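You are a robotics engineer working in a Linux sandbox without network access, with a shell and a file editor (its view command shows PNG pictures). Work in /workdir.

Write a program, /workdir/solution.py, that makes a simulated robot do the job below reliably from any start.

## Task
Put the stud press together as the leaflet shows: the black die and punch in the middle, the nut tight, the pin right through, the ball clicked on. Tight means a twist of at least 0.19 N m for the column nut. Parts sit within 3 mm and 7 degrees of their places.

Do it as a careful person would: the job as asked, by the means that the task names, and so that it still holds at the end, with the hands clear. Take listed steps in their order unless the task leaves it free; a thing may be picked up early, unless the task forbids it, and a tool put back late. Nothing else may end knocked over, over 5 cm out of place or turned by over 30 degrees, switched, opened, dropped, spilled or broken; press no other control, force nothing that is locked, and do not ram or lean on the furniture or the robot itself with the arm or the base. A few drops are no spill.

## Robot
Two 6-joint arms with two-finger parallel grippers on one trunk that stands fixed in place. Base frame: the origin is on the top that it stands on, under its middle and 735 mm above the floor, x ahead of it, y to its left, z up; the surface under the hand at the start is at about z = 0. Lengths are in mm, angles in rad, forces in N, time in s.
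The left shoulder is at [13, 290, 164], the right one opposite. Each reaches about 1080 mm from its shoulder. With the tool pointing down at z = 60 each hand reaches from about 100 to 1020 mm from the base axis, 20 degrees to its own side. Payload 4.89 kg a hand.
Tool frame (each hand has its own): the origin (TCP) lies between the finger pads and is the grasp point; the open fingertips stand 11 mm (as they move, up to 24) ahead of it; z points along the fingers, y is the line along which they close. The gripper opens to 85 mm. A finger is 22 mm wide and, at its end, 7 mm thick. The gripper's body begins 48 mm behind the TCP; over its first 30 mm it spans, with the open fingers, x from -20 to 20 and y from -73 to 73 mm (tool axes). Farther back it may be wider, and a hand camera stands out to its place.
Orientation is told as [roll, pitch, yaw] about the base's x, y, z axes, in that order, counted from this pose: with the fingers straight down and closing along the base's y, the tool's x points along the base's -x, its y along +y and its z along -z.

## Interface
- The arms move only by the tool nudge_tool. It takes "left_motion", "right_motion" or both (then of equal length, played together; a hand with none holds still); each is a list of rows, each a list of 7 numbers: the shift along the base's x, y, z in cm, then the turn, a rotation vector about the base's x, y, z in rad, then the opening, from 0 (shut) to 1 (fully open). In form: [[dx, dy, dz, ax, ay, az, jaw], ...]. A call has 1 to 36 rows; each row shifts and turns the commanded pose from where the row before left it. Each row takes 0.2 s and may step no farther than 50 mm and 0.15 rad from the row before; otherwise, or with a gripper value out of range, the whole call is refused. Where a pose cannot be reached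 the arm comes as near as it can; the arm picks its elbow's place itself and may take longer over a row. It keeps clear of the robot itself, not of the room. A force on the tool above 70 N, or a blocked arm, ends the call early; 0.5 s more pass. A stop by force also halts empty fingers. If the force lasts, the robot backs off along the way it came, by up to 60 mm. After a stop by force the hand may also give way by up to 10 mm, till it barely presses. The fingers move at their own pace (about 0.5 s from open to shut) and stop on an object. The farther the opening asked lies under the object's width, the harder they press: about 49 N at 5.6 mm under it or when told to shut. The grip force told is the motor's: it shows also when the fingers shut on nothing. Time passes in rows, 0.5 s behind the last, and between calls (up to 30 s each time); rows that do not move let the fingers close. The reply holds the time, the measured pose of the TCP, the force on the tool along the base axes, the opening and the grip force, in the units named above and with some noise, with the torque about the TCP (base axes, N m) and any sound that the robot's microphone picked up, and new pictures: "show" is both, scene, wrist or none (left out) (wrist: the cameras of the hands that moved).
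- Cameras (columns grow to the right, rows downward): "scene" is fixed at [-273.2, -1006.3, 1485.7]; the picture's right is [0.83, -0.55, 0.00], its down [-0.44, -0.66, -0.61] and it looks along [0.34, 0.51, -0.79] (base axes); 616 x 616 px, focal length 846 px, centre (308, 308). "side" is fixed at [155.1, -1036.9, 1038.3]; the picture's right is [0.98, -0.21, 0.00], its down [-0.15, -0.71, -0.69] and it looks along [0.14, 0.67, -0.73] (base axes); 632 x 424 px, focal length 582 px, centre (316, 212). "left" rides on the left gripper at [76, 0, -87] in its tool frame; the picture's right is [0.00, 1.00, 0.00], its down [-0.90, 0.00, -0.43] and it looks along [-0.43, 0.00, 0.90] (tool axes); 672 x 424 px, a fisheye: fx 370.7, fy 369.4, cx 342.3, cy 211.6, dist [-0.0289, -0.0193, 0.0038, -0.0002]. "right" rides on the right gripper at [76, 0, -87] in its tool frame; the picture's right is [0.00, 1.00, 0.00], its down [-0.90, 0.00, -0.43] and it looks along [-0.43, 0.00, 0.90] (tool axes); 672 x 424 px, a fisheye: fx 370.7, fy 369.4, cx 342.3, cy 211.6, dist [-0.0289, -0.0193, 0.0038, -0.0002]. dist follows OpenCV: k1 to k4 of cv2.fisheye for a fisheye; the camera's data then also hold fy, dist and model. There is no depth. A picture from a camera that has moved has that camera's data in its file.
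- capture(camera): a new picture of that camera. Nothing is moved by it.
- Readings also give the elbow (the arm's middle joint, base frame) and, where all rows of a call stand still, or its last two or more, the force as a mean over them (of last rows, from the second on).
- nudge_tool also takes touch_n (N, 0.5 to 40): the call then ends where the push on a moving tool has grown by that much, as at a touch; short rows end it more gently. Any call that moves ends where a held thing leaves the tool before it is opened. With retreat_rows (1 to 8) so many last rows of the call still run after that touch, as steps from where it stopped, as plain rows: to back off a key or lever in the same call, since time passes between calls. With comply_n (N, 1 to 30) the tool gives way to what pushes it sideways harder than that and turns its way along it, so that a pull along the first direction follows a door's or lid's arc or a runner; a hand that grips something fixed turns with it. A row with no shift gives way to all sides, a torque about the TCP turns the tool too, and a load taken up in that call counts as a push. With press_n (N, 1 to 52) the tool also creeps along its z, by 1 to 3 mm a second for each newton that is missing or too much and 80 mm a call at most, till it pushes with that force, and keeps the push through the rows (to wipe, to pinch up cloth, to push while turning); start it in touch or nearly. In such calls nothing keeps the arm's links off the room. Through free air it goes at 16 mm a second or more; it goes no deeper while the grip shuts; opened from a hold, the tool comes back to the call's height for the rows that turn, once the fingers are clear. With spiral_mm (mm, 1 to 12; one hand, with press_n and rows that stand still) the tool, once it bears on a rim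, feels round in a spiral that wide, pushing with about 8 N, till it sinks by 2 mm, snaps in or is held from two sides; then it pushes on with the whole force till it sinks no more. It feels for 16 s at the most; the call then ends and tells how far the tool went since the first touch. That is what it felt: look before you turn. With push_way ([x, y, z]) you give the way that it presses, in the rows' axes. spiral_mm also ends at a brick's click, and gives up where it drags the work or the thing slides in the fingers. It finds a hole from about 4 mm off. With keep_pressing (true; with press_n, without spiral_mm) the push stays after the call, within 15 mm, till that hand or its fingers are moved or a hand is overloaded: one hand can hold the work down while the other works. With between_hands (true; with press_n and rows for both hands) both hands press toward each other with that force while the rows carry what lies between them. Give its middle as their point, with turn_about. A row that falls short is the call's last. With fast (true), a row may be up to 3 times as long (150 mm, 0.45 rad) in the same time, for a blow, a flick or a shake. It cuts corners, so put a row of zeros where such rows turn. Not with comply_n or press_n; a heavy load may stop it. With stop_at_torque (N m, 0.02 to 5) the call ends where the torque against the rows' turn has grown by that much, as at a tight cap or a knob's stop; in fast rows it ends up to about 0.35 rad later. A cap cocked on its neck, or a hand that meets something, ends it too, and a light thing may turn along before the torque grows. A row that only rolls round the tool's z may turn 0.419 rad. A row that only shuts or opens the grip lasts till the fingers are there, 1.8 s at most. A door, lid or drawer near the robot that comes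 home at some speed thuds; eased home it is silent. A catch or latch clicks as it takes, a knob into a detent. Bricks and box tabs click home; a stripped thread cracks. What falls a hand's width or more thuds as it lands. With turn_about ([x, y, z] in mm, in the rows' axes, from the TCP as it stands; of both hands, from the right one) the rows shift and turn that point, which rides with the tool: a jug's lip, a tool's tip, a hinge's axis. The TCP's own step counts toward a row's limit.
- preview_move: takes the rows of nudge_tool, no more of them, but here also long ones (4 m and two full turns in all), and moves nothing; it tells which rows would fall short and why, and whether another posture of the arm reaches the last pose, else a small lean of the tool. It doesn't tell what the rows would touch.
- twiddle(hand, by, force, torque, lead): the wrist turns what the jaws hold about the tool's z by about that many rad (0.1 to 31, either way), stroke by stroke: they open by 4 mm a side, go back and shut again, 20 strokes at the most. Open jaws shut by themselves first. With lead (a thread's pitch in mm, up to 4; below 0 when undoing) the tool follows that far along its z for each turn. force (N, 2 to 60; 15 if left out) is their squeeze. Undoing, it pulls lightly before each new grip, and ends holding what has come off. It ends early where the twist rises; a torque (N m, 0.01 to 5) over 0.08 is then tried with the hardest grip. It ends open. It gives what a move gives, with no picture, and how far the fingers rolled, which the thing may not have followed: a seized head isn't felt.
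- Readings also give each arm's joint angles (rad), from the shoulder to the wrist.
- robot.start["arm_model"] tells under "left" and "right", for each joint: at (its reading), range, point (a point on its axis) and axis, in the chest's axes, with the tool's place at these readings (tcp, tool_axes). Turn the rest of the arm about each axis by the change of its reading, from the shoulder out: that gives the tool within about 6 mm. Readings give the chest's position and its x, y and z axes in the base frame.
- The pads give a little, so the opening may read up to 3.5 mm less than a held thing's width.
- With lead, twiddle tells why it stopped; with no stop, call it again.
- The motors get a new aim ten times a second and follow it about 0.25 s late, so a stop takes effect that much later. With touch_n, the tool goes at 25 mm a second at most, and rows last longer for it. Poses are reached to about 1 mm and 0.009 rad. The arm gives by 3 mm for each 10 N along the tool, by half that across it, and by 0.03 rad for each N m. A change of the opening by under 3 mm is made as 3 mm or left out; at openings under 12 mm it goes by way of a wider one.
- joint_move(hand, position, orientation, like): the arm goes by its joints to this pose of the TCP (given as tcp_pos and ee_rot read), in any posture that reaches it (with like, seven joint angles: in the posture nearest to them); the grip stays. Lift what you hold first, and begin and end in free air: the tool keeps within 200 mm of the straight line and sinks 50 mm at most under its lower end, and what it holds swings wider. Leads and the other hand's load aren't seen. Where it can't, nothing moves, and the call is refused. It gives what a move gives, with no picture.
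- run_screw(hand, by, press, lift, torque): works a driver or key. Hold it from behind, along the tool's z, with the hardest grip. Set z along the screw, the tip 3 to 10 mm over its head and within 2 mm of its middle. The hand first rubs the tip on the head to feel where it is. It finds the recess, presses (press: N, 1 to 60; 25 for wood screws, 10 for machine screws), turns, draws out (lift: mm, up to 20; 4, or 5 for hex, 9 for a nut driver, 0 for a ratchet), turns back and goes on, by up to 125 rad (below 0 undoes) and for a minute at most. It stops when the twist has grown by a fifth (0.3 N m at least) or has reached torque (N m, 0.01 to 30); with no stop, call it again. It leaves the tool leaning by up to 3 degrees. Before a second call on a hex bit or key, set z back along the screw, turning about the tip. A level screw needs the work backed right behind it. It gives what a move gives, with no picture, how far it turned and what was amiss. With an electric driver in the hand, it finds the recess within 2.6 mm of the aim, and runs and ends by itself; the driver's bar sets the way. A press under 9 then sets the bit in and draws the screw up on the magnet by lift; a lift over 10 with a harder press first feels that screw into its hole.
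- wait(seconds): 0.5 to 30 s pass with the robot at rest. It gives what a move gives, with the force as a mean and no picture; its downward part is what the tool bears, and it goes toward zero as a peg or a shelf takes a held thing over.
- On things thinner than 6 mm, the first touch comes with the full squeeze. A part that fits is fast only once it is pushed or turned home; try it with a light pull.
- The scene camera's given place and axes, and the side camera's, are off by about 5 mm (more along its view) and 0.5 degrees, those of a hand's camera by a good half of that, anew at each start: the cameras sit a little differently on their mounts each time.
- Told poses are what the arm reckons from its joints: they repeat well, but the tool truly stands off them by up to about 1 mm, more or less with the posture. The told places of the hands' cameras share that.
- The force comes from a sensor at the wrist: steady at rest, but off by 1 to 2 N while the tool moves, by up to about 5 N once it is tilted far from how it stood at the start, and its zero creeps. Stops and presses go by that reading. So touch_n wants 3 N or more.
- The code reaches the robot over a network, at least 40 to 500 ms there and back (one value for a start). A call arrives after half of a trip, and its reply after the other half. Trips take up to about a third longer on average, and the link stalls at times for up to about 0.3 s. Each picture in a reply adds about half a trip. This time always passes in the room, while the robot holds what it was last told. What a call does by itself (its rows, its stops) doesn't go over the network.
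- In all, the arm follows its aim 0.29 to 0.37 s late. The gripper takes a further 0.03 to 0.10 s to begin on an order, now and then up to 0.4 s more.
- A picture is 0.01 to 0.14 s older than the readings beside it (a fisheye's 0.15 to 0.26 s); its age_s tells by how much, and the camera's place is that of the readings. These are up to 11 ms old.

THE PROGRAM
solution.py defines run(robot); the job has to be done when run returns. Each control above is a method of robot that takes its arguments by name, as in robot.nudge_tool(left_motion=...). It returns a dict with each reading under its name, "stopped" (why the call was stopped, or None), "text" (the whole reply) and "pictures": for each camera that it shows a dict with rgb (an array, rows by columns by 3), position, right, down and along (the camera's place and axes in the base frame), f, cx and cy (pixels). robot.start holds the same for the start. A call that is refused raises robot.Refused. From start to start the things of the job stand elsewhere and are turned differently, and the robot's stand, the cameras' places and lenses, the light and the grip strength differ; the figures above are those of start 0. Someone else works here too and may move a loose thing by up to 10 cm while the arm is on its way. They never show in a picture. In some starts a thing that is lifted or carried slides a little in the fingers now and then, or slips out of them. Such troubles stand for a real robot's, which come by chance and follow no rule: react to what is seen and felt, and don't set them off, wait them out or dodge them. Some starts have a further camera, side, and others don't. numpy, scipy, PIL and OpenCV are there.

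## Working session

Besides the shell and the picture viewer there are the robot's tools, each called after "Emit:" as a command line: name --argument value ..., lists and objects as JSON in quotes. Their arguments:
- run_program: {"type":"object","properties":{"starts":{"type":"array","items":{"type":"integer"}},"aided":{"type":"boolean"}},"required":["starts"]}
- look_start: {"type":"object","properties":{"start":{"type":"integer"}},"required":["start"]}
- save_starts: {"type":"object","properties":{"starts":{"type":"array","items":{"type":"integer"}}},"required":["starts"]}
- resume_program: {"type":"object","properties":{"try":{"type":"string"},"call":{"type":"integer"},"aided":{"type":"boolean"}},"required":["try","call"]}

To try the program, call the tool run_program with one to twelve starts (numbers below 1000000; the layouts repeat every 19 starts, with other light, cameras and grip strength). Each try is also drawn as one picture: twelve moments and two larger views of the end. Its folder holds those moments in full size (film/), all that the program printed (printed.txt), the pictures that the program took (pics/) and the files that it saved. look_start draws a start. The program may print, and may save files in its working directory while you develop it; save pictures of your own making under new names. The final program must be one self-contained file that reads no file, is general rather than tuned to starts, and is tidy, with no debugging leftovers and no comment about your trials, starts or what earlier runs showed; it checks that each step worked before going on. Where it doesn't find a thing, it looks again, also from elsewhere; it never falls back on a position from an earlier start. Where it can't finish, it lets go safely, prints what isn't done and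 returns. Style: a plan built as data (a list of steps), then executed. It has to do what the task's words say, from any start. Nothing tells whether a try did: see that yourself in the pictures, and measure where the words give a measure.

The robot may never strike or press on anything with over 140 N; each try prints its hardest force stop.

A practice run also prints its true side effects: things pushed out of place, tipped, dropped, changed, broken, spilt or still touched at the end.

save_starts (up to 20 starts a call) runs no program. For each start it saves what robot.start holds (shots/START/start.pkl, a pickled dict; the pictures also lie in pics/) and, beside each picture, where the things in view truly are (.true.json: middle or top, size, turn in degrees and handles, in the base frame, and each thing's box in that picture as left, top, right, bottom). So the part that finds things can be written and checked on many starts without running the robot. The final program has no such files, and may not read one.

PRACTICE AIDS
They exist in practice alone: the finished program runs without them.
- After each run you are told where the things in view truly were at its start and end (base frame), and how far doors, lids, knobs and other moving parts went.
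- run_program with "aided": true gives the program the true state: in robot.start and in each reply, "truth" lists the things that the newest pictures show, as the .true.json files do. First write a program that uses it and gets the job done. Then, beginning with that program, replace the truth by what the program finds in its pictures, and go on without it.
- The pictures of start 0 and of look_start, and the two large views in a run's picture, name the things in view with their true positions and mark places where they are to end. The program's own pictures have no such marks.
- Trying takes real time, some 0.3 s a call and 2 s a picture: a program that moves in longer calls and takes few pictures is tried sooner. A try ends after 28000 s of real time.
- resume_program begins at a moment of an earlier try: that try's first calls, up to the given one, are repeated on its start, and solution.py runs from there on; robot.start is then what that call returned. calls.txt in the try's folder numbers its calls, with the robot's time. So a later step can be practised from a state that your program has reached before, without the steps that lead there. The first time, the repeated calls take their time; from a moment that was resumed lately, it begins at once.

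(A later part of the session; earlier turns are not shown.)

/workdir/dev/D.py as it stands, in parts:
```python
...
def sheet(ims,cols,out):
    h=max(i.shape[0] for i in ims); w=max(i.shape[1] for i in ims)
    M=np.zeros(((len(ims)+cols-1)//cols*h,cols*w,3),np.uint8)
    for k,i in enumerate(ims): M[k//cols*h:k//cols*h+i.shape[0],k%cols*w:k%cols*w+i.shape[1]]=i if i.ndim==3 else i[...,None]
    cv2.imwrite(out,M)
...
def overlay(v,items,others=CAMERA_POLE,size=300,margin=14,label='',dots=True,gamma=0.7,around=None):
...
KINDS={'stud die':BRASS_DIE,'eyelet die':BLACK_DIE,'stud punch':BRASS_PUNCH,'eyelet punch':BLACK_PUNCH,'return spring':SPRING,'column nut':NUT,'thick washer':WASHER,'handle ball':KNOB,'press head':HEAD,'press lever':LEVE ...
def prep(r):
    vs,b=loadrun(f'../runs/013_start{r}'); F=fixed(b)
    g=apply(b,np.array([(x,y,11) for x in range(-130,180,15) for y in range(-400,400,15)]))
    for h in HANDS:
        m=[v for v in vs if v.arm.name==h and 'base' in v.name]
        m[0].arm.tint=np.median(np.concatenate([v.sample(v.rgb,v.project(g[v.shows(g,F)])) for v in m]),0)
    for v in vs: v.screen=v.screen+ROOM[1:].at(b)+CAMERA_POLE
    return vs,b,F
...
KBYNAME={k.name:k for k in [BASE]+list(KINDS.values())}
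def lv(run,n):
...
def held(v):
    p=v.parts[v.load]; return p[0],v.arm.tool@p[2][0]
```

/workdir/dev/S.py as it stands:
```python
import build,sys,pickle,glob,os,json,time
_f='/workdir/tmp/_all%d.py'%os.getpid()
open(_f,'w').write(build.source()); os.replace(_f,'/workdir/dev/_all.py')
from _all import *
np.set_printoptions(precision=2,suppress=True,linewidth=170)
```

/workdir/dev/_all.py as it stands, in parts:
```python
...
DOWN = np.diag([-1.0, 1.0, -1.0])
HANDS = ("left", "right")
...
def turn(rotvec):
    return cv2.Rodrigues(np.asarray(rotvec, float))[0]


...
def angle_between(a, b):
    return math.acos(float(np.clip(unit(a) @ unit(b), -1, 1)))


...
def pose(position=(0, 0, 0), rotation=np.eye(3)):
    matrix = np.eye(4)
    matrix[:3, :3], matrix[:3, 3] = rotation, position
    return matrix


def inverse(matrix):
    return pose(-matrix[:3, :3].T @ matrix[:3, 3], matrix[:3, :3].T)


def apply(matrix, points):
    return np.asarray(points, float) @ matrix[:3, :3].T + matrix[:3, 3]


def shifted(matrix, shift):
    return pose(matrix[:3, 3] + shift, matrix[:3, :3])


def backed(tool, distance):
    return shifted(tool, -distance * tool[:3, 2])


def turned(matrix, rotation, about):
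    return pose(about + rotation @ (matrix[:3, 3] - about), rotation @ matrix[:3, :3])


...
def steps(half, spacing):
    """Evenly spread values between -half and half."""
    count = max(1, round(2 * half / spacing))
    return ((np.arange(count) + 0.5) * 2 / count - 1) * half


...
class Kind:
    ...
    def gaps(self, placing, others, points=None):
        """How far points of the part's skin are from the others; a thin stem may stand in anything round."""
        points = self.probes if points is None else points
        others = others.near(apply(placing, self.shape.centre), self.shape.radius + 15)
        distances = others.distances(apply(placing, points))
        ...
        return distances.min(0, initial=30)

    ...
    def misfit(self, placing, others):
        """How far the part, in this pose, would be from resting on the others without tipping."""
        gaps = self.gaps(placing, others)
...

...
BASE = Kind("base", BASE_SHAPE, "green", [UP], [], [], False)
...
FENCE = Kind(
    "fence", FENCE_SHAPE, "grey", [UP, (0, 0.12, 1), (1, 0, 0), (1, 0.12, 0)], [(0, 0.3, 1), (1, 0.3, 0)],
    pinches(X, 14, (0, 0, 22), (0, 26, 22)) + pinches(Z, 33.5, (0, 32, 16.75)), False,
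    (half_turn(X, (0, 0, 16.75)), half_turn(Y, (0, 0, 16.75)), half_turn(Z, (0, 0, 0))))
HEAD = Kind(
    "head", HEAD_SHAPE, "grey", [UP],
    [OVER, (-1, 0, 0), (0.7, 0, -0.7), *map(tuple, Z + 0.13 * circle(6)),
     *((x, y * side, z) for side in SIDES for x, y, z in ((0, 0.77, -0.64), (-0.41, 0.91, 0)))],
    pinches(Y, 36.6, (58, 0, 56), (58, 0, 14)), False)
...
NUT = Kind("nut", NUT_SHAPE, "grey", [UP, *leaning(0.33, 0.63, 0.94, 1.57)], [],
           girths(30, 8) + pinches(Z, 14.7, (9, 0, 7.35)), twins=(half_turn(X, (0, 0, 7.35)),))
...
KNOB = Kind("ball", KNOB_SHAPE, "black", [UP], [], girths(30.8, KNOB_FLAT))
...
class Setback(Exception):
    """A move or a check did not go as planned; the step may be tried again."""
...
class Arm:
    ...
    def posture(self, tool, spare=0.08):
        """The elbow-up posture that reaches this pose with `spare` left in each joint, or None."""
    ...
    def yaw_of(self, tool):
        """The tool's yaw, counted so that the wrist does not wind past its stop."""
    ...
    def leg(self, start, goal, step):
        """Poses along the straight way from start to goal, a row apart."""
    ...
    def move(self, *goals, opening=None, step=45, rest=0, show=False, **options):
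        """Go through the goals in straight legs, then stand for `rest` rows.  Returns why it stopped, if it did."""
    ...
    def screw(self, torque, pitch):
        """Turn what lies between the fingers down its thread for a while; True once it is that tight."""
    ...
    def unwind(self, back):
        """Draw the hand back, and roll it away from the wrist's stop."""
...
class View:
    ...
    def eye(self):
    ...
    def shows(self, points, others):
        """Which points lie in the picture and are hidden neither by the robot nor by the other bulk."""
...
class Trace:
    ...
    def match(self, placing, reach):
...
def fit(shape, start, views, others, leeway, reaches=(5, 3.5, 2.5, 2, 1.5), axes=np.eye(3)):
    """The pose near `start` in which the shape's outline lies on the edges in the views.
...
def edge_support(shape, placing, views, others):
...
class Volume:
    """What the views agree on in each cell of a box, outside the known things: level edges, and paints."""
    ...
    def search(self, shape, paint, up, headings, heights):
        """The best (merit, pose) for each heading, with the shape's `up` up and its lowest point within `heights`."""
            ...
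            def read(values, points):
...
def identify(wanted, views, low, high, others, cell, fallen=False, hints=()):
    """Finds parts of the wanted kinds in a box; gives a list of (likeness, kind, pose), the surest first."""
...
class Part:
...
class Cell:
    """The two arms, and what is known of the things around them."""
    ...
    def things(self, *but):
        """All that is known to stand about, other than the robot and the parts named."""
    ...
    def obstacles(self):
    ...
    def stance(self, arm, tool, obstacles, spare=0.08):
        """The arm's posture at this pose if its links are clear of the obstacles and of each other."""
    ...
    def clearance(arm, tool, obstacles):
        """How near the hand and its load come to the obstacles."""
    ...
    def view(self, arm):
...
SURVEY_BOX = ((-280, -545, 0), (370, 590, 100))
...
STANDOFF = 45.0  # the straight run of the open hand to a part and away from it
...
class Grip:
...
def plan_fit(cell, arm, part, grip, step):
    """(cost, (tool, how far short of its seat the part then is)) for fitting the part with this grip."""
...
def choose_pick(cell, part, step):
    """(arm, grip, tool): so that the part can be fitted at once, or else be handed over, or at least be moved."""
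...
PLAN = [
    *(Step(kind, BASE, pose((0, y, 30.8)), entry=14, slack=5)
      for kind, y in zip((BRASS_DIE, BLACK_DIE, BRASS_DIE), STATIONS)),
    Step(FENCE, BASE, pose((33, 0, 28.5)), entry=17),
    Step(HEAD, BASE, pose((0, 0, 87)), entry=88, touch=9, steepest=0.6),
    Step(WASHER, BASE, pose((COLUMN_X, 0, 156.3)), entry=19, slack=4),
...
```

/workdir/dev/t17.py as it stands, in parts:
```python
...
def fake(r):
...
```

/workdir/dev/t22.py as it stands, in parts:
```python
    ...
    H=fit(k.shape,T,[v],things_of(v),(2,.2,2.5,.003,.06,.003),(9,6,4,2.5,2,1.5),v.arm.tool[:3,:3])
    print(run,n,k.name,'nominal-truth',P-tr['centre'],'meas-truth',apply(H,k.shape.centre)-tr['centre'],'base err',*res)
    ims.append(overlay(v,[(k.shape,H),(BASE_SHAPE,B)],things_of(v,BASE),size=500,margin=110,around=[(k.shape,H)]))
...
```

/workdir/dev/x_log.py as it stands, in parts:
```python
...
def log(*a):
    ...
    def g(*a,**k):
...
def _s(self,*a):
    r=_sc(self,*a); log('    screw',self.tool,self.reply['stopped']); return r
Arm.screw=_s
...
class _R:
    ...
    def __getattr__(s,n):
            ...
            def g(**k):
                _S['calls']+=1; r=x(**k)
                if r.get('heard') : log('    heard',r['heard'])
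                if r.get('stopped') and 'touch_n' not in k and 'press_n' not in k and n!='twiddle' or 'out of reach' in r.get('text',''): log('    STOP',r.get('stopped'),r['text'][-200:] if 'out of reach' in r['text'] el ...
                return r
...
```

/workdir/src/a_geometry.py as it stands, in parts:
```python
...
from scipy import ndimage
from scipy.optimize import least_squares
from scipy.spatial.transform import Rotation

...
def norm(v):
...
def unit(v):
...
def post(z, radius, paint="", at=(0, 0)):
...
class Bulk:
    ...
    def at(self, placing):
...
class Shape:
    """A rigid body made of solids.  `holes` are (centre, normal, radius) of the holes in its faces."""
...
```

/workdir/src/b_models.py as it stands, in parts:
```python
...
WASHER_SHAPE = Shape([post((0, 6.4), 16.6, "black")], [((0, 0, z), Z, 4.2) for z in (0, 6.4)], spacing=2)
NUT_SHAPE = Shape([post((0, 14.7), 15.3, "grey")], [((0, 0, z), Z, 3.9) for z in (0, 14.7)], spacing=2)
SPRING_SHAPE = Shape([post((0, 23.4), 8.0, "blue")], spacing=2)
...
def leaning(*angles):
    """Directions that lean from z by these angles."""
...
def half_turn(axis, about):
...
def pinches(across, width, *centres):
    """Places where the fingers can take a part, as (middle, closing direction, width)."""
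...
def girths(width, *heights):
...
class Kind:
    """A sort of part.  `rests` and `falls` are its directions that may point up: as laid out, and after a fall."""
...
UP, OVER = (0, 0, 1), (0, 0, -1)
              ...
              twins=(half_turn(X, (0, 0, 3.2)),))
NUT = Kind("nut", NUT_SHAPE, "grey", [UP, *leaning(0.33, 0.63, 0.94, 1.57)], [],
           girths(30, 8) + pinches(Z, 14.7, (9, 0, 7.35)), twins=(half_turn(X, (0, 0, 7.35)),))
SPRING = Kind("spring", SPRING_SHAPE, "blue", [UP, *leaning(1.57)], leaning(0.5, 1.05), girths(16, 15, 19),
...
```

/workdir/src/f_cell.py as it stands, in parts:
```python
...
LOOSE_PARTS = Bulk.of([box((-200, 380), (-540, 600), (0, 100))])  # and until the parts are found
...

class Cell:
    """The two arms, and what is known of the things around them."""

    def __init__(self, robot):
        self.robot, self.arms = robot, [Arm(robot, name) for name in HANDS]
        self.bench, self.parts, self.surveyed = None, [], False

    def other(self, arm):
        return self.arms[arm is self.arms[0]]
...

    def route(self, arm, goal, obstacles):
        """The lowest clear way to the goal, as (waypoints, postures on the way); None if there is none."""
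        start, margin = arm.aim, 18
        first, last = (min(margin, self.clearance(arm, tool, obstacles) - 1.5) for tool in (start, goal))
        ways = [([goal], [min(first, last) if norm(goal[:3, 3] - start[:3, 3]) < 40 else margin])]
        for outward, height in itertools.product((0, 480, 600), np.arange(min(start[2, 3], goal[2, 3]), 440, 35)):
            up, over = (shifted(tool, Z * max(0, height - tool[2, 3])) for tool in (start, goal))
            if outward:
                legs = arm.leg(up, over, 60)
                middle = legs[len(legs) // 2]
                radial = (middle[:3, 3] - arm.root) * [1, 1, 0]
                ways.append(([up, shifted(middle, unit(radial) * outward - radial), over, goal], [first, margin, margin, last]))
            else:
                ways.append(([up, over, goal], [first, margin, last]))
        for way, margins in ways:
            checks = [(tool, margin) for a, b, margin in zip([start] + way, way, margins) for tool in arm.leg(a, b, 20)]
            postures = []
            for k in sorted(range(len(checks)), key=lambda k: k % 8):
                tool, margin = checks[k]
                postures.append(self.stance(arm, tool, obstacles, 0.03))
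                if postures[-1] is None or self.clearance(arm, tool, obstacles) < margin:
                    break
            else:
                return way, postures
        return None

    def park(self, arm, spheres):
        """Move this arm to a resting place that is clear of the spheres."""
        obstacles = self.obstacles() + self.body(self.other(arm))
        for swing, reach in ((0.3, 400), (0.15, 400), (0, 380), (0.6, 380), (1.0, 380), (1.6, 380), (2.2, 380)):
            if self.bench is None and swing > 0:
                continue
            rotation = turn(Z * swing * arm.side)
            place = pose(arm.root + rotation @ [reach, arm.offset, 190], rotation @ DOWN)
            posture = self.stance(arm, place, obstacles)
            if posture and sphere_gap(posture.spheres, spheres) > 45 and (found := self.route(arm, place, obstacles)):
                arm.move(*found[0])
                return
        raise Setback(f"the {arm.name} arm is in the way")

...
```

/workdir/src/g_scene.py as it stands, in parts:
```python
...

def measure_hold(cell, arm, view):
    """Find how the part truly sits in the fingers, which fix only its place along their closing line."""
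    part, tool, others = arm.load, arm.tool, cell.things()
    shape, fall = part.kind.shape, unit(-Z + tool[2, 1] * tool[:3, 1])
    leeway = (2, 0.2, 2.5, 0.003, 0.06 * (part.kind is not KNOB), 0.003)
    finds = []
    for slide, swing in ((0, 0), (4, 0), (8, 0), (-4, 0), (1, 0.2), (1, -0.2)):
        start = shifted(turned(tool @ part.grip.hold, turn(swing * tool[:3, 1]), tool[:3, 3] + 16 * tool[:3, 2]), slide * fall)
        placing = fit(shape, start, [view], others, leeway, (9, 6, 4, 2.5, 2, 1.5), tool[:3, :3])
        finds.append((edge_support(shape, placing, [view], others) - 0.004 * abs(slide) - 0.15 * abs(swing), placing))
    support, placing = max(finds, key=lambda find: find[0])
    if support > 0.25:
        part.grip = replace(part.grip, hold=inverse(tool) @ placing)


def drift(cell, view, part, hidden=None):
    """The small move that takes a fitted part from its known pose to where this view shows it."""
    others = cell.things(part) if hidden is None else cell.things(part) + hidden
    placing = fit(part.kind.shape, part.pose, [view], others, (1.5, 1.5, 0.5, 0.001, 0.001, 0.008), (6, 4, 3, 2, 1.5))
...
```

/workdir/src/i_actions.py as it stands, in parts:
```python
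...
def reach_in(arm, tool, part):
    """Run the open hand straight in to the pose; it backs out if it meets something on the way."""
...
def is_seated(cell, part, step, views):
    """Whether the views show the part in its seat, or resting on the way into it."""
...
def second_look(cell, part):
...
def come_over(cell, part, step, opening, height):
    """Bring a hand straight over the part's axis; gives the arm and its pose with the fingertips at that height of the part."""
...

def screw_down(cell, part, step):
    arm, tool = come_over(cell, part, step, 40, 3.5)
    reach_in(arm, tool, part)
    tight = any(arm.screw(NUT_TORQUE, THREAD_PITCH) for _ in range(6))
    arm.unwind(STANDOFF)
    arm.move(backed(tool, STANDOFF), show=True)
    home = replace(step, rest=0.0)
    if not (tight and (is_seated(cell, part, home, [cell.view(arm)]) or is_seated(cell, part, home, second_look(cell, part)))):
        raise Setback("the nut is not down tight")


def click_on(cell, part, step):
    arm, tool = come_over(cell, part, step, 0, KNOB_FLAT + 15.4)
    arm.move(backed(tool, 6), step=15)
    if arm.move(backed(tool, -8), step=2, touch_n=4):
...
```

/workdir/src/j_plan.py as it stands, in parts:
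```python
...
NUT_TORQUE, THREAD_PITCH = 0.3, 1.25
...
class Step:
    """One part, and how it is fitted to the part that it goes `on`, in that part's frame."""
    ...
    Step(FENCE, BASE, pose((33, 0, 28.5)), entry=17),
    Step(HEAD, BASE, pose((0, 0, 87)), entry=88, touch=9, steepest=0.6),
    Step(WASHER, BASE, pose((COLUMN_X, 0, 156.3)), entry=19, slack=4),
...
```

View /workdir/tmp/o.png

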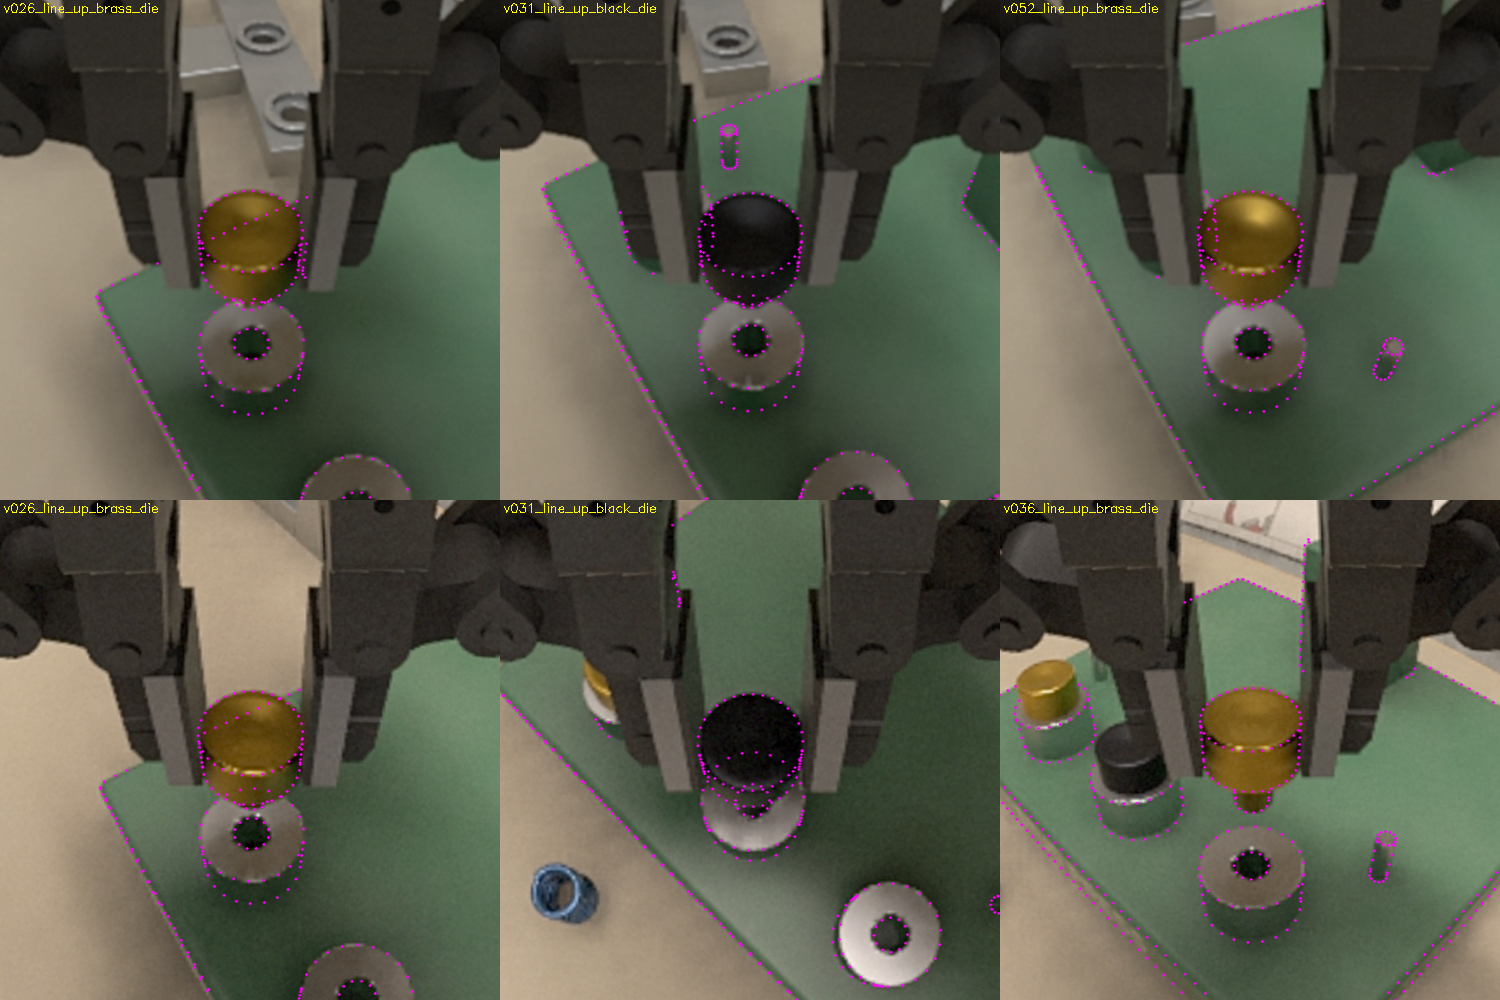

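```bash
cd /workdir/dev; cat t17.py; ls ../shots; ls ../runs/015_start0 | head -70 | tr '\n' ' '; head -20 ../runs/015_start0/calls.txt | cut -c1-200
```

```text
from D import *
class FR:
    def __init__(s,n): s.start=pickle.load(open(f'../shots/{n}/start.pkl','rb'))
def fake(r):
    vs,b,F=prep(r); cell=Cell(FR(r)); cell.bench=b; cell.parts=[Part(BASE,b,fitted=True)]; cell.surveyed=True
    f=f'../tmp/finds{r}.pkl'
    if not os.path.exists(f):
        sv=[v for v in vs if 'survey' in v.name]; t=time.time()
        for least in (0.55,0.15):
            missing=list((Counter(KIT)-Counter(p.kind for p in cell.parts)).elements())
            if missing: cell.parts+=[Part(k,P) for s,k,P in identify(missing,sv,*apply(b,SURVEY_BOX),cell.things(),2.5) if s>least]
        print('survey',r,round(time.time()-t),[(j[0],j[1] and round(j[1])) for j in judge([(1,p.kind,p.pose) for p in cell.parts],truth(r)) if j[1] is None or j[1]>5])
        cv=[v for v in vs if 'survey' not in v.name and 'base' not in v.name]
        for p in cell.parts[1:]:
            m=sorted(cv,key=lambda v:norm(v.project(p.middle)-[342,167]))[:2]; w=np.array([1,1,0])*(p.kind.shape.radius+35); c=p.middle*[1,1,0]
            fs=identify([p.kind],m,c-w,c+w+Z*max(80,p.middle[2]+p.kind.shape.radius+30),cell.things(p),1.5 if w[0]<85 else 2)
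            if fs and fs[0][0]>SURE: p.pose=fs[0][2]
            else: print('   close fail',p.kind.name,fs and fs[0][0])
        pickle.dump([(p.kind.name,p.pose) for p in cell.parts[1:]],open(f,'wb')); cell.parts=cell.parts[:1]
    K={k.name:k for k in KIT}
    cell.parts+=[Part(K[n],P) for n,P in pickle.load(open(f,'rb'))]
    for p in cell.parts[1:]: p.pose=settled(p.kind,p.pose,cell.things(p))
    return cell
if __name__=='__main__':
  for r in map(int,sys.argv[1:]) if sys.argv[1:] else RUNS:
    cell=fake(r); line=''
    for step in PLAN:
        ps=[p for p in cell.parts if p.kind is step.kind and not p.fitted]
        if not ps: line+=f' {step.kind.name}:MISSING'; cell.parts.append(Part(step.kind,step.home(cell),fitted=True)); continue
        p=ps[0]; t=time.time()
        try:
            arm,grip,tool=choose_pick(cell,p,step); c,(ft,short)=(lambda x:(x[0],x[1] or (None,None)))(plan_fit(cell,arm,p,grip,step))
            L=lambda T:round(math.degrees(angle_between(T[:3,2],-Z)))
            line+=f' {p.kind.name.split()[-1]}:{arm.name[0]}{L(tool)}/'+(f'{L(ft)}' if ft is not None else 'HAND' if plan_handover(cell,arm,p,grip,step)[1] else 'MOVE')+f' g{grip.cost:.1f}'+(f' s{short}' if short else '')+(f' {time.time()-t:.0f}s' if time.time()-t>1.5 else '')+','
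        except TypeError as e: line+=f' {p.kind.name}:FAIL {time.time()-t:.0f}s,'
        p.pose,p.fitted=step.home(cell),True
    print(r,line,flush=True)
0
1
10
11
12
13
14
15
16
17
18
2
3
4
5
6
7
8
9
calls.txt film film.png log.txt pics printed.txt solution.py state00.pkl state01.pkl state02.pkl state03.pkl v001_find_base_.pkl v002_find_base_.pkl v003_get_bearings_.pkl v004_get_bearings_.pkl v005_get_bearings_.pkl v006_get_bearings_.pkl v007_get_bearings_.pkl v008_get_bearings_.pkl v009_get_bearings_.pkl v010_get_bearings_.pkl v011_survey_.pkl v012_survey_.pkl v013_survey_.pkl v014_survey_.pkl v015_survey_.pkl v016_survey_.pkl v017_survey_.pkl v018_survey_.pkl v019_survey_.pkl v020_survey_.pkl v021_survey_.pkl v022_survey_.pkl v023_examine_brass_die.pkl v024_examine_brass_die.pkl v025_pick_up_brass_die.pkl v026_line_up_brass_die.pkl v027_carry_out_brass_die.pkl v028_examine_black_die.pkl v029_examine_black_die.pkl v030_pick_up_black_die.pkl v031_line_up_black_die.pkl v032_carry_out_black_die.pkl v033_examine_brass_die.pkl v034_examine_brass_die.pkl v035_pick_up_brass_die.pkl v036_line_up_brass_die.pkl v037_carry_out_brass_die.pkl v038_examine_fence.pkl v039_examine_fence.pkl v040_pick_up_fence.pkl 1 2.5 s nudge_tool
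2 4.5 s nudge_tool
3 7.1 s nudge_tool
4 10.7 s nudge_tool
5 14.3 s nudge_tool
6 17.9 s nudge_tool
7 21.1 s nudge_tool
8 24.4 s nudge_tool
9 28.0 s nudge_tool
10 31.6 s nudge_tool
11 35.1 s nudge_tool
12 38.2 s nudge_tool
13 41.1 s nudge_tool
14 43.0 s nudge_tool
15 45.0 s nudge_tool
16 47.6 s nudge_tool
17 49.5 s nudge_tool
18 51.5 s nudge_tool
19 54.3 s nudge_tool
20 56.2 s nudge_tool
```

```bash
cd /workdir/dev; cat >> D.py <<'EOF'
class FR:
    def __init__(s,n): s.start=pickle.load(open(f'../shots/{n%19}/start.pkl','rb'))
def put(arm,T,width=None):
    arm.reply=dict(arm.reply); arm.reply[arm.name+'_tcp_pos']=T[:3,3].tolist(); arm.reply[arm.name+'_ee_rot']=Rotation.from_matrix(T[:3,:3]@DOWN).as_euler('xyz').tolist(); arm.aim=T
    if width is not None: arm.reply[arm.name+'_width']=width; arm.opening=width
def restore(st,n):
    cell=Cell(FR(n)); cell.bench=st['bench']; cell.surveyed=True
    cell.parts=[Part(KBYNAME[k],P,g and Grip(g[0],g[1],g[2],0,True),l,f) for k,P,g,l,f in st['parts']]
    for arm,(nm,m,t,aim,op,load,tool) in zip(cell.arms,st['arms']):
        arm.mount,arm.tint=m,t; put(arm,tool,op); arm.aim=aim; arm.load=cell.parts[load] if load else None
    return cell
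EOF
cat > t23.py <<'EOF'
from D import *
v=lv('015_start0',40); cell=restore(v.state,0)
p=[p for p in cell.parts if p.kind is FENCE][0]; step=PLAN[3]
arm,grip,tool=choose_pick(cell,p,step); arm.load,p.grip=p,grip; put(arm,shifted(tool,Z*55),14)
c,(ft,short)=plan_fit(cell,arm,p,grip,step); hover=shifted(ft,Z*39)
print(arm.name,arm.aim[:3,3],arm.yaw_of(arm.aim),hover[:3,3],arm.yaw_of(hover))
ob=cell.obstacles()
for h in (100,200,300,400):
    up,over=(shifted(t,Z*max(0,h-t[2,3])) for t in (arm.aim,hover))
    print(h,[[ (round(cell.clearance(arm,t,ob)) if cell.stance(arm,t,ob,.03) else 'P' if arm.posture(t,.03) else 'X') for t in arm.leg(a,b,20)] for a,b in ((arm.aim,up),(up,over),(over,hover))])
print([round(arm.posture(t,-1).roll,2) for t in arm.leg(up,over,20)], arm.ranges)
EOF
python3 t23.py
```

```text
left [217.84 250.54 107.35] -1.9858379489681517 [378.66 -34.71 108.64] -1.5759707010382595
100 [[30], [30, 30, 30, 30, 30, 30, 30, 30, 30, 30, 20, 11, 11, 11, 11, 12, 17], [17]]
200 [[30, 30, 30, 30, 30], ['P', 'P', 'P', 'P', 'P', 'P', 30, 30, 30, 30, 30, 30, 30, 30, 30, 30, 30], [30, 30, 30, 22, 17]]
300 [[30, 30, 30, 30, 30, 30, 30, 30, 30, 30], ['P', 'P', 'P', 'P', 'P', 'P', 'P', 30, 30, 30, 30, 30, 30, 30, 30, 30, 30], [30, 30, 30, 30, 30, 30, 30, 30, 23, 17]]
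400 [[30, 30, 30, 30, 30, 30, 30, 30, 30, 30, 30, 30, 30, 30, 30], [30, 'P', 'P', 'P', 'P', 'P', 'P', 30, 30, 30, 30, 30, 30, 30, 30, 30, 30], [30, 30, 30, 30, 30, 30, 30, 30, 30, 30, 30, 30, 30, 23, 17]]
[-1.69, -1.6, -1.53, -1.46, -1.4, -1.34, -1.29, -1.24, -1.19, -1.14, -1.1, -1.05, -1.01, -0.97, -0.93, -0.9, -0.86] [[-2.97  2.97]
 [-1.66  1.95]
 [ 0.03  2.86]
 [-1.15  4.76]
 [-2.97  2.97]
 [-3.05  3.05]]
```

```bash
cd /workdir; grep -n "nut" truth_all.txt dev/truth_all.txt 2>/dev/null | cut -c1-170 | head -22; tail -3 runs/015_start1/calls.txt; tail -5 runs/015_start1/log.txt | cut -c1-150; free -m; cat runs/015_start1/printed.txt | head
```

```text
truth_all.txt:2:    column nut [404.0, 350.0, 19.0] [31.0, 31.0, 15.0] 77.0 0 [11.0, 26.0] 
truth_all.txt:19:    column nut [442.0, 404.0, 19.0] [31.0, 31.0, 15.0] -166.0 0 [11.0, 26.0] 
truth_all.txt:36:    column nut [392.0, 317.0, 19.0] [31.0, 31.0, 15.0] 2.0 0 [11.0, 26.0] 
truth_all.txt:53:    column nut [463.0, 383.0, 8.0] [31.0, 31.0, 15.0] 26.0 0 [0.0, 15.0] 
truth_all.txt:70:    column nut [429.0, 423.0, 10.0] [31.0, 31.0, 15.0] 161.0 17 [-3.0, 23.0] 
truth_all.txt:87:    column nut [386.0, 307.0, 19.0] [31.0, 31.0, 15.0] 148.0 0 [11.0, 26.0] 
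truth_all.txt:104:    column nut [445.0, 323.0, 19.0] [31.0, 31.0, 15.0] -142.0 0 [11.0, 26.0] 
truth_all.txt:121:    column nut [346.0, 359.0, 19.0] [31.0, 31.0, 15.0] 89.0 0 [11.0, 26.0] 
truth_all.txt:138:    column nut [387.0, 376.0, 19.0] [31.0, 31.0, 15.0] -176.0 0 [11.0, 26.0] 
truth_all.txt:155:    column nut [460.0, 467.0, 14.0] [31.0, 31.0, 15.0] -149.0 54 [-9.0, 36.0] 
truth_all.txt:172:    column nut [391.0, 371.0, 10.0] [31.0, 31.0, 15.0] 16.0 19 [-4.0, 23.0] 
truth_all.txt:189:    column nut [414.0, 365.0, 19.0] [31.0, 31.0, 15.0] -54.0 0 [11.0, 26.0] 
truth_all.txt:206:    column nut [386.0, 389.0, 19.0] [31.0, 31.0, 15.0] -129.0 0 [11.0, 26.0] 
truth_all.txt:223:    column nut [394.0, 486.0, 19.0] [31.0, 31.0, 15.0] -127.0 0 [11.0, 26.0] 
truth_all.txt:240:    column nut [469.0, 423.0, 10.0] [31.0, 31.0, 15.0] 28.0 18 [-4.0, 23.0] 
truth_all.txt:257:    column nut [388.0, 425.0, 19.0] [31.0, 31.0, 15.0] 42.0 0 [11.0, 26.0] 
truth_all.txt:274:    column nut [470.0, 313.0, 19.0] [31.0, 31.0, 15.0] 66.0 0 [11.0, 26.0] 
truth_all.txt:291:    column nut [413.0, 360.0, 19.0] [31.0, 31.0, 15.0] -176.0 0 [11.0, 26.0] 
truth_all.txt:308:    column nut [413.0, 373.0, 19.0] [31.0, 31.0, 15.0] -141.0 0 [11.0, 26.0] 
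253 2681.5 s nudge_tool
254 2684.5 s nudge_tool
255 2685.6 s nudge_tool
 2486 #248     screw [458.0 39.9 191.6] None
 2549 #249     screw [458.5 40.1 192.0] None
 2612 #250     screw [458.1 39.9 192.0] None
 2674 #251     screw [457.4 39.5 193.7] None
 2686 #255 END
               total        used        free      shared  buff/cache   available
Mem:            3984         317        3664          13         226        3667
Swap:              0           0           0
Setback: there was no room to take the nut.
Setback: there was no room to take the nut.
Setback: the nut is not down tight.
Setback: the nut is not down tight.
Setback: the nut is not down tight.
Setback: the left arm did not get where it was sent (out of reach).
Setback: the nut is not down tight.
Not fitted: nut, spring, spring, spring, brass punch, black punch, brass punch, lever, pin, ball.
```

```bash
cd /workdir; python3 - <<'EOF'
import re
def sub(f,a,b):
    s=open(f).read(); assert s.count(a)==1,(f,a,s.count(a)); open(f,'w').write(s.replace(a,b))
sub('src/b_models.py','''NUT_SHAPE = Shape([post((0, 14.7), 15.3, "grey")], [((0, 0, z), Z, 3.9) for z in (0, 14.7)], spacing=2)''',
'''NUT_SHAPE = Shape([post((0, 4.8), 8.3, "grey"), post((4.8, 14.6), 15.2, "grey")],
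                  [((0, 0, z), Z, 4.1) for z in (0, 14.6)], spacing=2)''')
sub('src/b_models.py','''NUT = Kind("nut", NUT_SHAPE, "grey", [UP, *leaning(0.33, 0.63, 0.94, 1.57)], [],
           girths(30, 8) + pinches(Z, 14.7, (9, 0, 7.35)), twins=(half_turn(X, (0, 0, 7.35)),))''',
'''NUT = Kind("nut", NUT_SHAPE, "grey", [UP, *leaning(0.32, 0.62, 0.94)], [OVER, *leaning(1.57, 2.7)],
           girths(30, 9.7) + pinches(Z, 14.6, (5, 0, 7.3)))''')
s=open('src/f_cell.py').read()
a=s.index('    def route('); b=s.index('    def park(')
s=s[:a]+'''    def route(self, arm, goal, obstacles):
        """A short clear way to the goal, as (waypoints, postures on the way); None if there is none."""
        ends = arm.aim, goal
        tightest = [self.clearance(arm, end, obstacles) - 1.5 for end in ends]
        low_down = LOOSE_PARTS.at(np.eye(4) if self.bench is None else self.bench)

        def posture_at(tool):
            away = [norm((tool - end)[:2, 3]) + 60 * norm((tool - end)[:3, :3].ravel()) for end in ends]
            margin = min(18, *(room + 0.25 * distance for room, distance in zip(tightest, away)))
            posture = self.stance(arm, tool, obstacles, 0.03)
            if posture and self.clearance(arm, tool, obstacles) >= margin:
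                return posture if min(away) < 80 or self.clearance(arm, tool, low_down) > 0 else None
            return None

        @lru_cache(maxsize=None)
        def postures_on(first, last):
            tools = arm.leg(nodes[first], nodes[last], 20)[::-1]
            postures = list(itertools.takewhile(bool, (posture_at(tools[k]) for k in sorted(range(len(tools)), key=lambda k: k % 4))))
            if not postures:
                lengths[:, last] = np.inf
            if len(postures) < len(tools):
                lengths[first, last] = np.inf
            return postures

        nodes = [*ends, *waypoints(arm, *ends)]
        marks = np.array([[*node[:3, 3], *(250 * node[:3, 2]), 250 * arm.yaw_of(node)] for node in nodes])
        lengths = norm(marks[:, None] - marks) + 40
        for _ in range(400):
            previous, path = dijkstra(lengths, indices=0, return_predecessors=True)[1], [1]
            while path[0] > 0:
                path.insert(0, previous[path[0]])
            if path[0] < 0:
                break
            legs = list(zip(path, path[1:]))
            if all(postures_on(*leg) and lengths[leg] < np.inf for leg in legs):
                return [nodes[k] for k in path[1:]], [posture for leg in legs for posture in postures_on(*leg)]
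        return None

'''+s[b:]
s=s.replace('''class Cell:''','''def waypoints(arm, start, goal):
    """Poses that a way between these two may lead through: over each of them, and farther out from the shoulder."""
    halfway = arm.leg(start, goal, 60)
    for tool in (start, goal, halfway[len(halfway) // 2]):
        outward = unit((tool[:3, 3] - arm.root) * [1, 1, 0])
        for lift, out in itertools.product((0, 50, 100, 160, 230, 310), (0, 80, 200)):
            if (lift or out) and tool[2, 3] + lift < 480:
                yield shifted(tool, lift * Z + out * outward)


class Cell:''')
open('src/f_cell.py','w').write(s)
sub('src/a_geometry.py','from scipy.optimize import least_squares\n','from scipy.sparse.csgraph import dijkstra\n')
EOF
grep -n least_squares src/*.py; cd dev; cat >> t23.py <<'EOF'
t=time.time(); r=cell.route(arm,hover,ob); print(time.time()-t,[(w[:3,3],round(arm.yaw_of(w),2)) for w in r[0]])
EOF
python3 t23.py | tail -1
```

```text
0.10148191452026367 [(array([272.38, 192.02, 157.35]), -1.99), (array([325.05,  60.37, 158.21]), -1.71), (array([378.66, -34.71, 108.64]), -1.58)]
```

```bash
cd /workdir; cat > dev/ed.py <<'EOF'
def sub(f,a,b):
    f='/workdir/'+f; s=open(f).read(); assert s.count(a)==1,(f,a,s.count(a)); open(f,'w').write(s.replace(a,b))
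def fn(f,name,new,indent=''):
    """replace a whole def/class"""
    import re
    f='/workdir/'+f; L=open(f).read().split('\n')
    a=[i for i,l in enumerate(L) if re.match(indent+r'(def|class) '+name+r'\b',l)]; assert len(a)==1,(name,a); a=a[0]; b=a+1
    while b<len(L) and (not L[b].strip() or L[b].startswith(indent+' ')): b+=1
    while not L[b-1].strip(): b-=1
    open(f,'w').write('\n'.join(L[:a]+new.strip('\n').split('\n')+L[b:]))
EOF
cd dev; python3 - <<'EOF'
from ed import *
fn('src/g_scene.py','measure_hold','''
def measure_hold(cell, arm, view):
    """Find how the part truly sits in the fingers: about as it was gripped, unless it has clearly slid or swung."""
    part, tool, others = arm.load, arm.tool, cell.things()
    shape, fall = part.kind.shape, unit(-Z + tool[2, 1] * tool[:3, 1])

    def trial(slide, swing, looseness):
        start = shifted(turned(tool @ part.grip.hold, turn(swing * tool[:3, 1]), tool[:3, 3] + 16 * tool[:3, 2]), slide * fall)
        leeway = (0.7 * looseness, 0.5, 0.5 * looseness, 0.003, 0.01 * looseness * (part.kind is not KNOB), 0.003)
        placing = fit(shape, start, [view], others, leeway, (9, 6, 4, 2.5, 2, 1.5), tool[:3, :3])
        doubt = 0.015 * (looseness - 1) + 0.004 * abs(slide) + 0.15 * abs(swing)
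        return edge_support(shape, placing, [view], others) - doubt, placing

    slips = [(slide, 0, 5) for slide in (0, 4, 8, -4)] + [(1, swing, 5) for swing in (-0.2, 0.2)]
    support, placing = max((trial(*slip) for slip in [(0, 0, 1)] + slips), key=lambda find: find[0])
    if support > 0.25:
        part.grip = replace(part.grip, hold=inverse(tool) @ placing)
''')
fn('src/i_actions.py','screw_down','''
def screw_down(cell, part, step):
    arm, tool = come_over(cell, part, step, 40, 6)
    reach_in(arm, tool, part)
    tight, height = False, np.inf
    while not tight and tool[2, 3] - step.rest - 4 < arm.tool[2, 3] < height - 1:
        height = arm.tool[2, 3]
        tight = arm.screw(NUT_TORQUE, THREAD_PITCH)
    arm.unwind(STANDOFF)
    arm.move(backed(tool, STANDOFF), show=True)
    home = replace(step, rest=0.0)
    if not (tight and (is_seated(cell, part, home, [cell.view(arm)]) or is_seated(cell, part, home, second_look(cell, part)))):
        raise Setback("the nut is not down tight")
''')
sub('src/j_plan.py','Step(HEAD, BASE, pose((0, 0, 87))','Step(HEAD, BASE, pose((0, 0, 86.5))')
sub('dev/x_log.py',"log('    screw',self.tool,self.reply['stopped']); return r","log('    screw',self.tool,self.reply['stopped'],self.reply[self.name+'_joint angles'][-1],repr(self.reply['text'][:330])); return r")
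sub('dev/x_log.py',"r['text'][-200:] if 'out of reach' in r['text'] else '')","[r[h+'_joint angles'] for h in HANDS] if 'out of reach' in r['text'] else '',_tb.extract_stack()[-3].name)")
EOF
cat > t24.py <<'EOF'
from D import *
for run,ns in (('015_start1',(26,31,52,57,64,69,74)),('015_start0',(26,31,36))):
  for n in ns:
    v=lv(run,n); k,T=held(v); cell=restore(v.state,int(run[-1])); arm=[a for a in cell.arms if a.load][0]
    tr=min((t for t in v.truth if KINDS.get(t['name']) is k),key=lambda t:norm(t['centre']-apply(T,k.shape.centre)))
    measure_hold(cell,arm,v); H=arm.tool@arm.load.grip.hold
    print(run,n,k.name,'nominal-truth',apply(T,k.shape.centre)-tr['centre'],'meas-truth',apply(H,k.shape.centre)-tr['centre'],np.degrees(angle_between(H[:3,2],Z)).round(1),edge_support(k.shape,H,[v],cell.things()))
print(arm.root)
EOF
python3 t24.py; rm ../tmp/finds{4,9}.pkl; python3 t17.py 4 9
```

```text
015_start1 26 brass die nominal-truth [-0.06  0.47  0.94] meas-truth [-0.44  0.76  0.92] 0.2 0.8521487993627755
015_start1 31 black die nominal-truth [-0.38  0.79  1.03] meas-truth [-0.87  1.15  0.52] 0.2 0.7809150343858464
015_start1 52 brass die nominal-truth [-0.13  1.19 -1.46] meas-truth [-0.57  1.47 -0.46] 0.2 0.7872514548946368
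015_start1 57 fence nominal-truth [-0.31  0.33  1.09] meas-truth [-0.51  0.59  1.02] 0.6 0.8677686021926816
015_start1 64 head nominal-truth [ 0.45  0.04 -0.36] meas-truth [ 0.56 -0.41  0.29] 0.2 0.5841865987469046
015_start1 69 washer nominal-truth [-0.8   1.    0.86] meas-truth [-0.61  0.95  0.59] 0.0 0.8563104394476645
015_start1 74 nut nominal-truth [-0.63  0.19  1.05] meas-truth [-0.77 -0.01  0.49] 0.4 0.7351324655989103
015_start0 26 brass die nominal-truth [1.   0.4  0.14] meas-truth [ 1.25 -1.15  0.22] 0.3 0.8357744466141784
015_start0 31 black die nominal-truth [ 0.18 -0.72 -0.84] meas-truth [ 0.7  -1.46 -0.5 ] 0.6 0.8424499210637092
015_start0 36 brass die nominal-truth [-0.79 -0.98 -1.66] meas-truth [ 0.67 -0.59 -0.55] 0.2 0.7784493090197393
[  59.8 -419.9  164.1]
survey 4 35 []
4  die:r0/0 g0.7, die:r0/0 g0.4, die:r0/0 g0.7, fence:l15/15 g0.4, head:l0/0 g0.1, washer:l0/0 g0.4 s2.0, nut:l2/15 g0.3 s8.3, spring:r0/0 g0.2, spring:r0/0 g0.4, spring:r0/0 g0.2, punch:r0/0 g0.1, punch:r0/0 g0.1, punch:r0/0 g0.1, lever:r11/0 g0.3, pin:r2/0 g0.5, ball:l8/0 g0.2 s1.3,
survey 9 36 [('nut', 161)]
   close fail nut 0.2520621866501425
9  die:r0/0 g0.7, die:r0/0 g0.7, die:r0/0 g0.7, fence:l10/0 g0.4, head:l0/0 g0.1, washer:FAIL 8s, nut:l30/15 g0.1 s8.3, spring:r15/15 g0.3, spring:r0/0 g0.2, spring:r0/0 g0.3, punch:r0/0 g0.1, punch:r0/0 g0.1, punch:r0/0 g0.1, lever:r0/0 g0.3, pin:r1/0 g0.4, ball:l0/0 g0.2 s1.3,
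```

```bash
cd /workdir/dev; cat > t25.py <<'EOF'
from D import *
vs,b,F=prep(9)
P=np.array([460,467,14.])
m=sorted([v for v in vs if v.shows(P[None],F[:0])[0]],key=lambda v:norm(v.eye-P))[:6]
print([(v.name,round(norm(v.eye-P))) for v in m])
sheet([overlay(v,[(NUT_SHAPE,pose(P-Z*7))],size=330,margin=22,dots=False) for v in m],3,'../tmp/o.png')
print(apply(inverse(b),P))
w=np.array([50,50,0]); c=P*[1,1,0]
for fs in (identify([NUT],m[:2],c-w,c+w+Z*80,F,1.5), identify([NUT]*3,[v for v in vs if 'survey' in v.name],c-w,c+w+Z*80,F,2.5)):
    for s,k,T in fs: print(s,apply(T,k.shape.centre),T[:3,2],k.misfit(T,F))
EOF
python3 t25.py
```

```text
[('v053_column_nut', 185), ('v052_column_nut', 186), ('v048_handle_ball', 209), ('v050_thick_washer', 234), ('v047_handle_ball', 238), ('v044_press_head', 313)]
[116.06 426.69  13.5 ]
0.790389804313357 [460.32 466.59  13.67] [-0.02  0.81  0.58] 0.5390348149253334
0.7375782929338511 [461.01 467.26  13.44] [-0.02  0.81  0.59] 0.7377169842605582
0.4373249307534626 [430.72 460.7   14.89] [0.   0.99 0.13] 3.8823779874560955
0.2409540472601718 [446.68 445.33  27.38] [0.09 0.92 0.38] 0.8957618772752864
```

View /workdir/tmp/o.png

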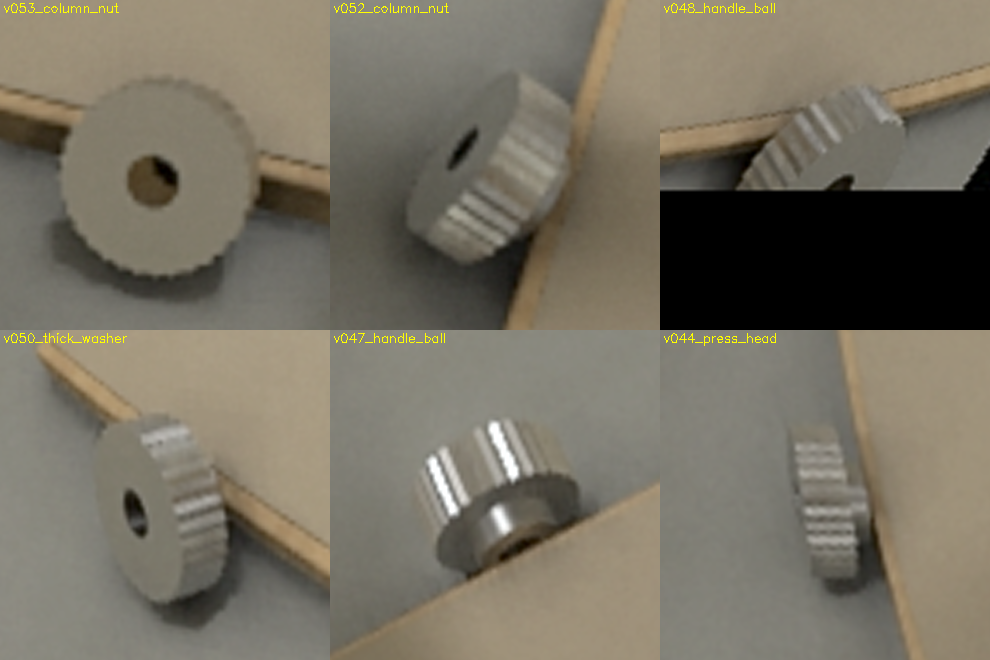

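```bash
cd /workdir/dev; cat > t26.py <<'EOF'
from D import *
import t17
cell=t17.fake(9); vs,b,F=prep(9); sv=[v for v in vs if 'survey' in v.name]
oth=cell.things(*[p for p in cell.parts if p.kind is NUT])
lo,hi=apply(b,SURVEY_BOX); t=time.time()
vol=Volume(sv,lo,hi,2.5,[],oth); print(time.time()-t); kind=NUT; P=np.array([460,467,14.])
G=[]
for up in kind.rests:
    count = 1 if kind.round and abs(up[2]) == 1 else max(16, round(np.pi * kind.shape.radius / 2.5))
    G+=vol.search(kind.shape,kind.paint,up,steps(np.pi,2*np.pi/count),(-2,21))
G.sort(key=lambda g:-g[0]); print(len(G))
for i,(m,T) in enumerate(G):
    c=apply(T,kind.shape.centre)
    if i<12 or norm((c-P)[:2])<8: print(i,round(m,3),c,T[:3,2],kind.gaps(T,oth).min().round(1),kind.misfit(shifted(T,-Z*kind.gaps(T,oth).min()),oth).round(1))
EOF
python3 t26.py
```

```text
3.077316999435425
345
0 0.632 [621.36 378.5    3.2 ] [0. 0. 1.] -9.5 11.0
1 0.585 [330.09 380.42  26.23] [-0.11  0.29  0.95] -3.2 3.1
2 0.578 [328.47 379.89  26.23] [0.07 0.31 0.95] -3.2 3.1
3 0.576 [328.88 384.89  31.23] [ 0.16 -0.27  0.95] -3.2 0.3
4 0.574 [331.12 384.62  31.23] [-0.11 -0.29  0.95] -3.2 0.3
5 0.573 [329.4  384.82  31.23] [-0.2  -0.25  0.95] -3.2 0.3
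6 0.571 [330.61 385.    31.23] [ 0.07 -0.31  0.95] -3.2 0.3
7 0.57 [329.49 379.52  26.23] [0.16 0.27 0.95] -3.2 3.1
8 0.57 [331.72 382.02  31.23] [-0.3   0.09  0.95] -3.2 0.3
9 0.57 [327.27 383.67  31.23] [ 0.31 -0.05  0.95] -3.2 0.3
10 0.568 [331.23 385.    31.23] [-0.26 -0.18  0.95] -3.2 0.3
11 0.566 [328.51 383.1   31.23] [0.31 0.05 0.95] -3.2 0.3
195 0.362 [460.6  466.96  15.14] [-0.06  0.81  0.59] 0.9 0.0
224 0.337 [458.54 463.96  19.46] [ 0.43 -0.4   0.81] -2.5 0.6
228 0.335 [461.36 463.5   18.2 ] [0. 0. 1.] -0.6 0.0
241 0.328 [462.19 466.72  20.14] [-0.3   0.75  0.59] 2.7 1.2
269 0.314 [461.89 471.96  15.14] [-0.06 -0.81  0.59] -1.2 2.0
285 0.302 [460.17 465.38  20.14] [0.18 0.79 0.59] 2.7 0.7
311 0.284 [460.39 470.56  20.14] [-0.3  -0.75  0.59] -0.4 1.6
332 0.252 [459.81 470.47  20.14] [-0.5  -0.63  0.59] -0.3 1.8
```

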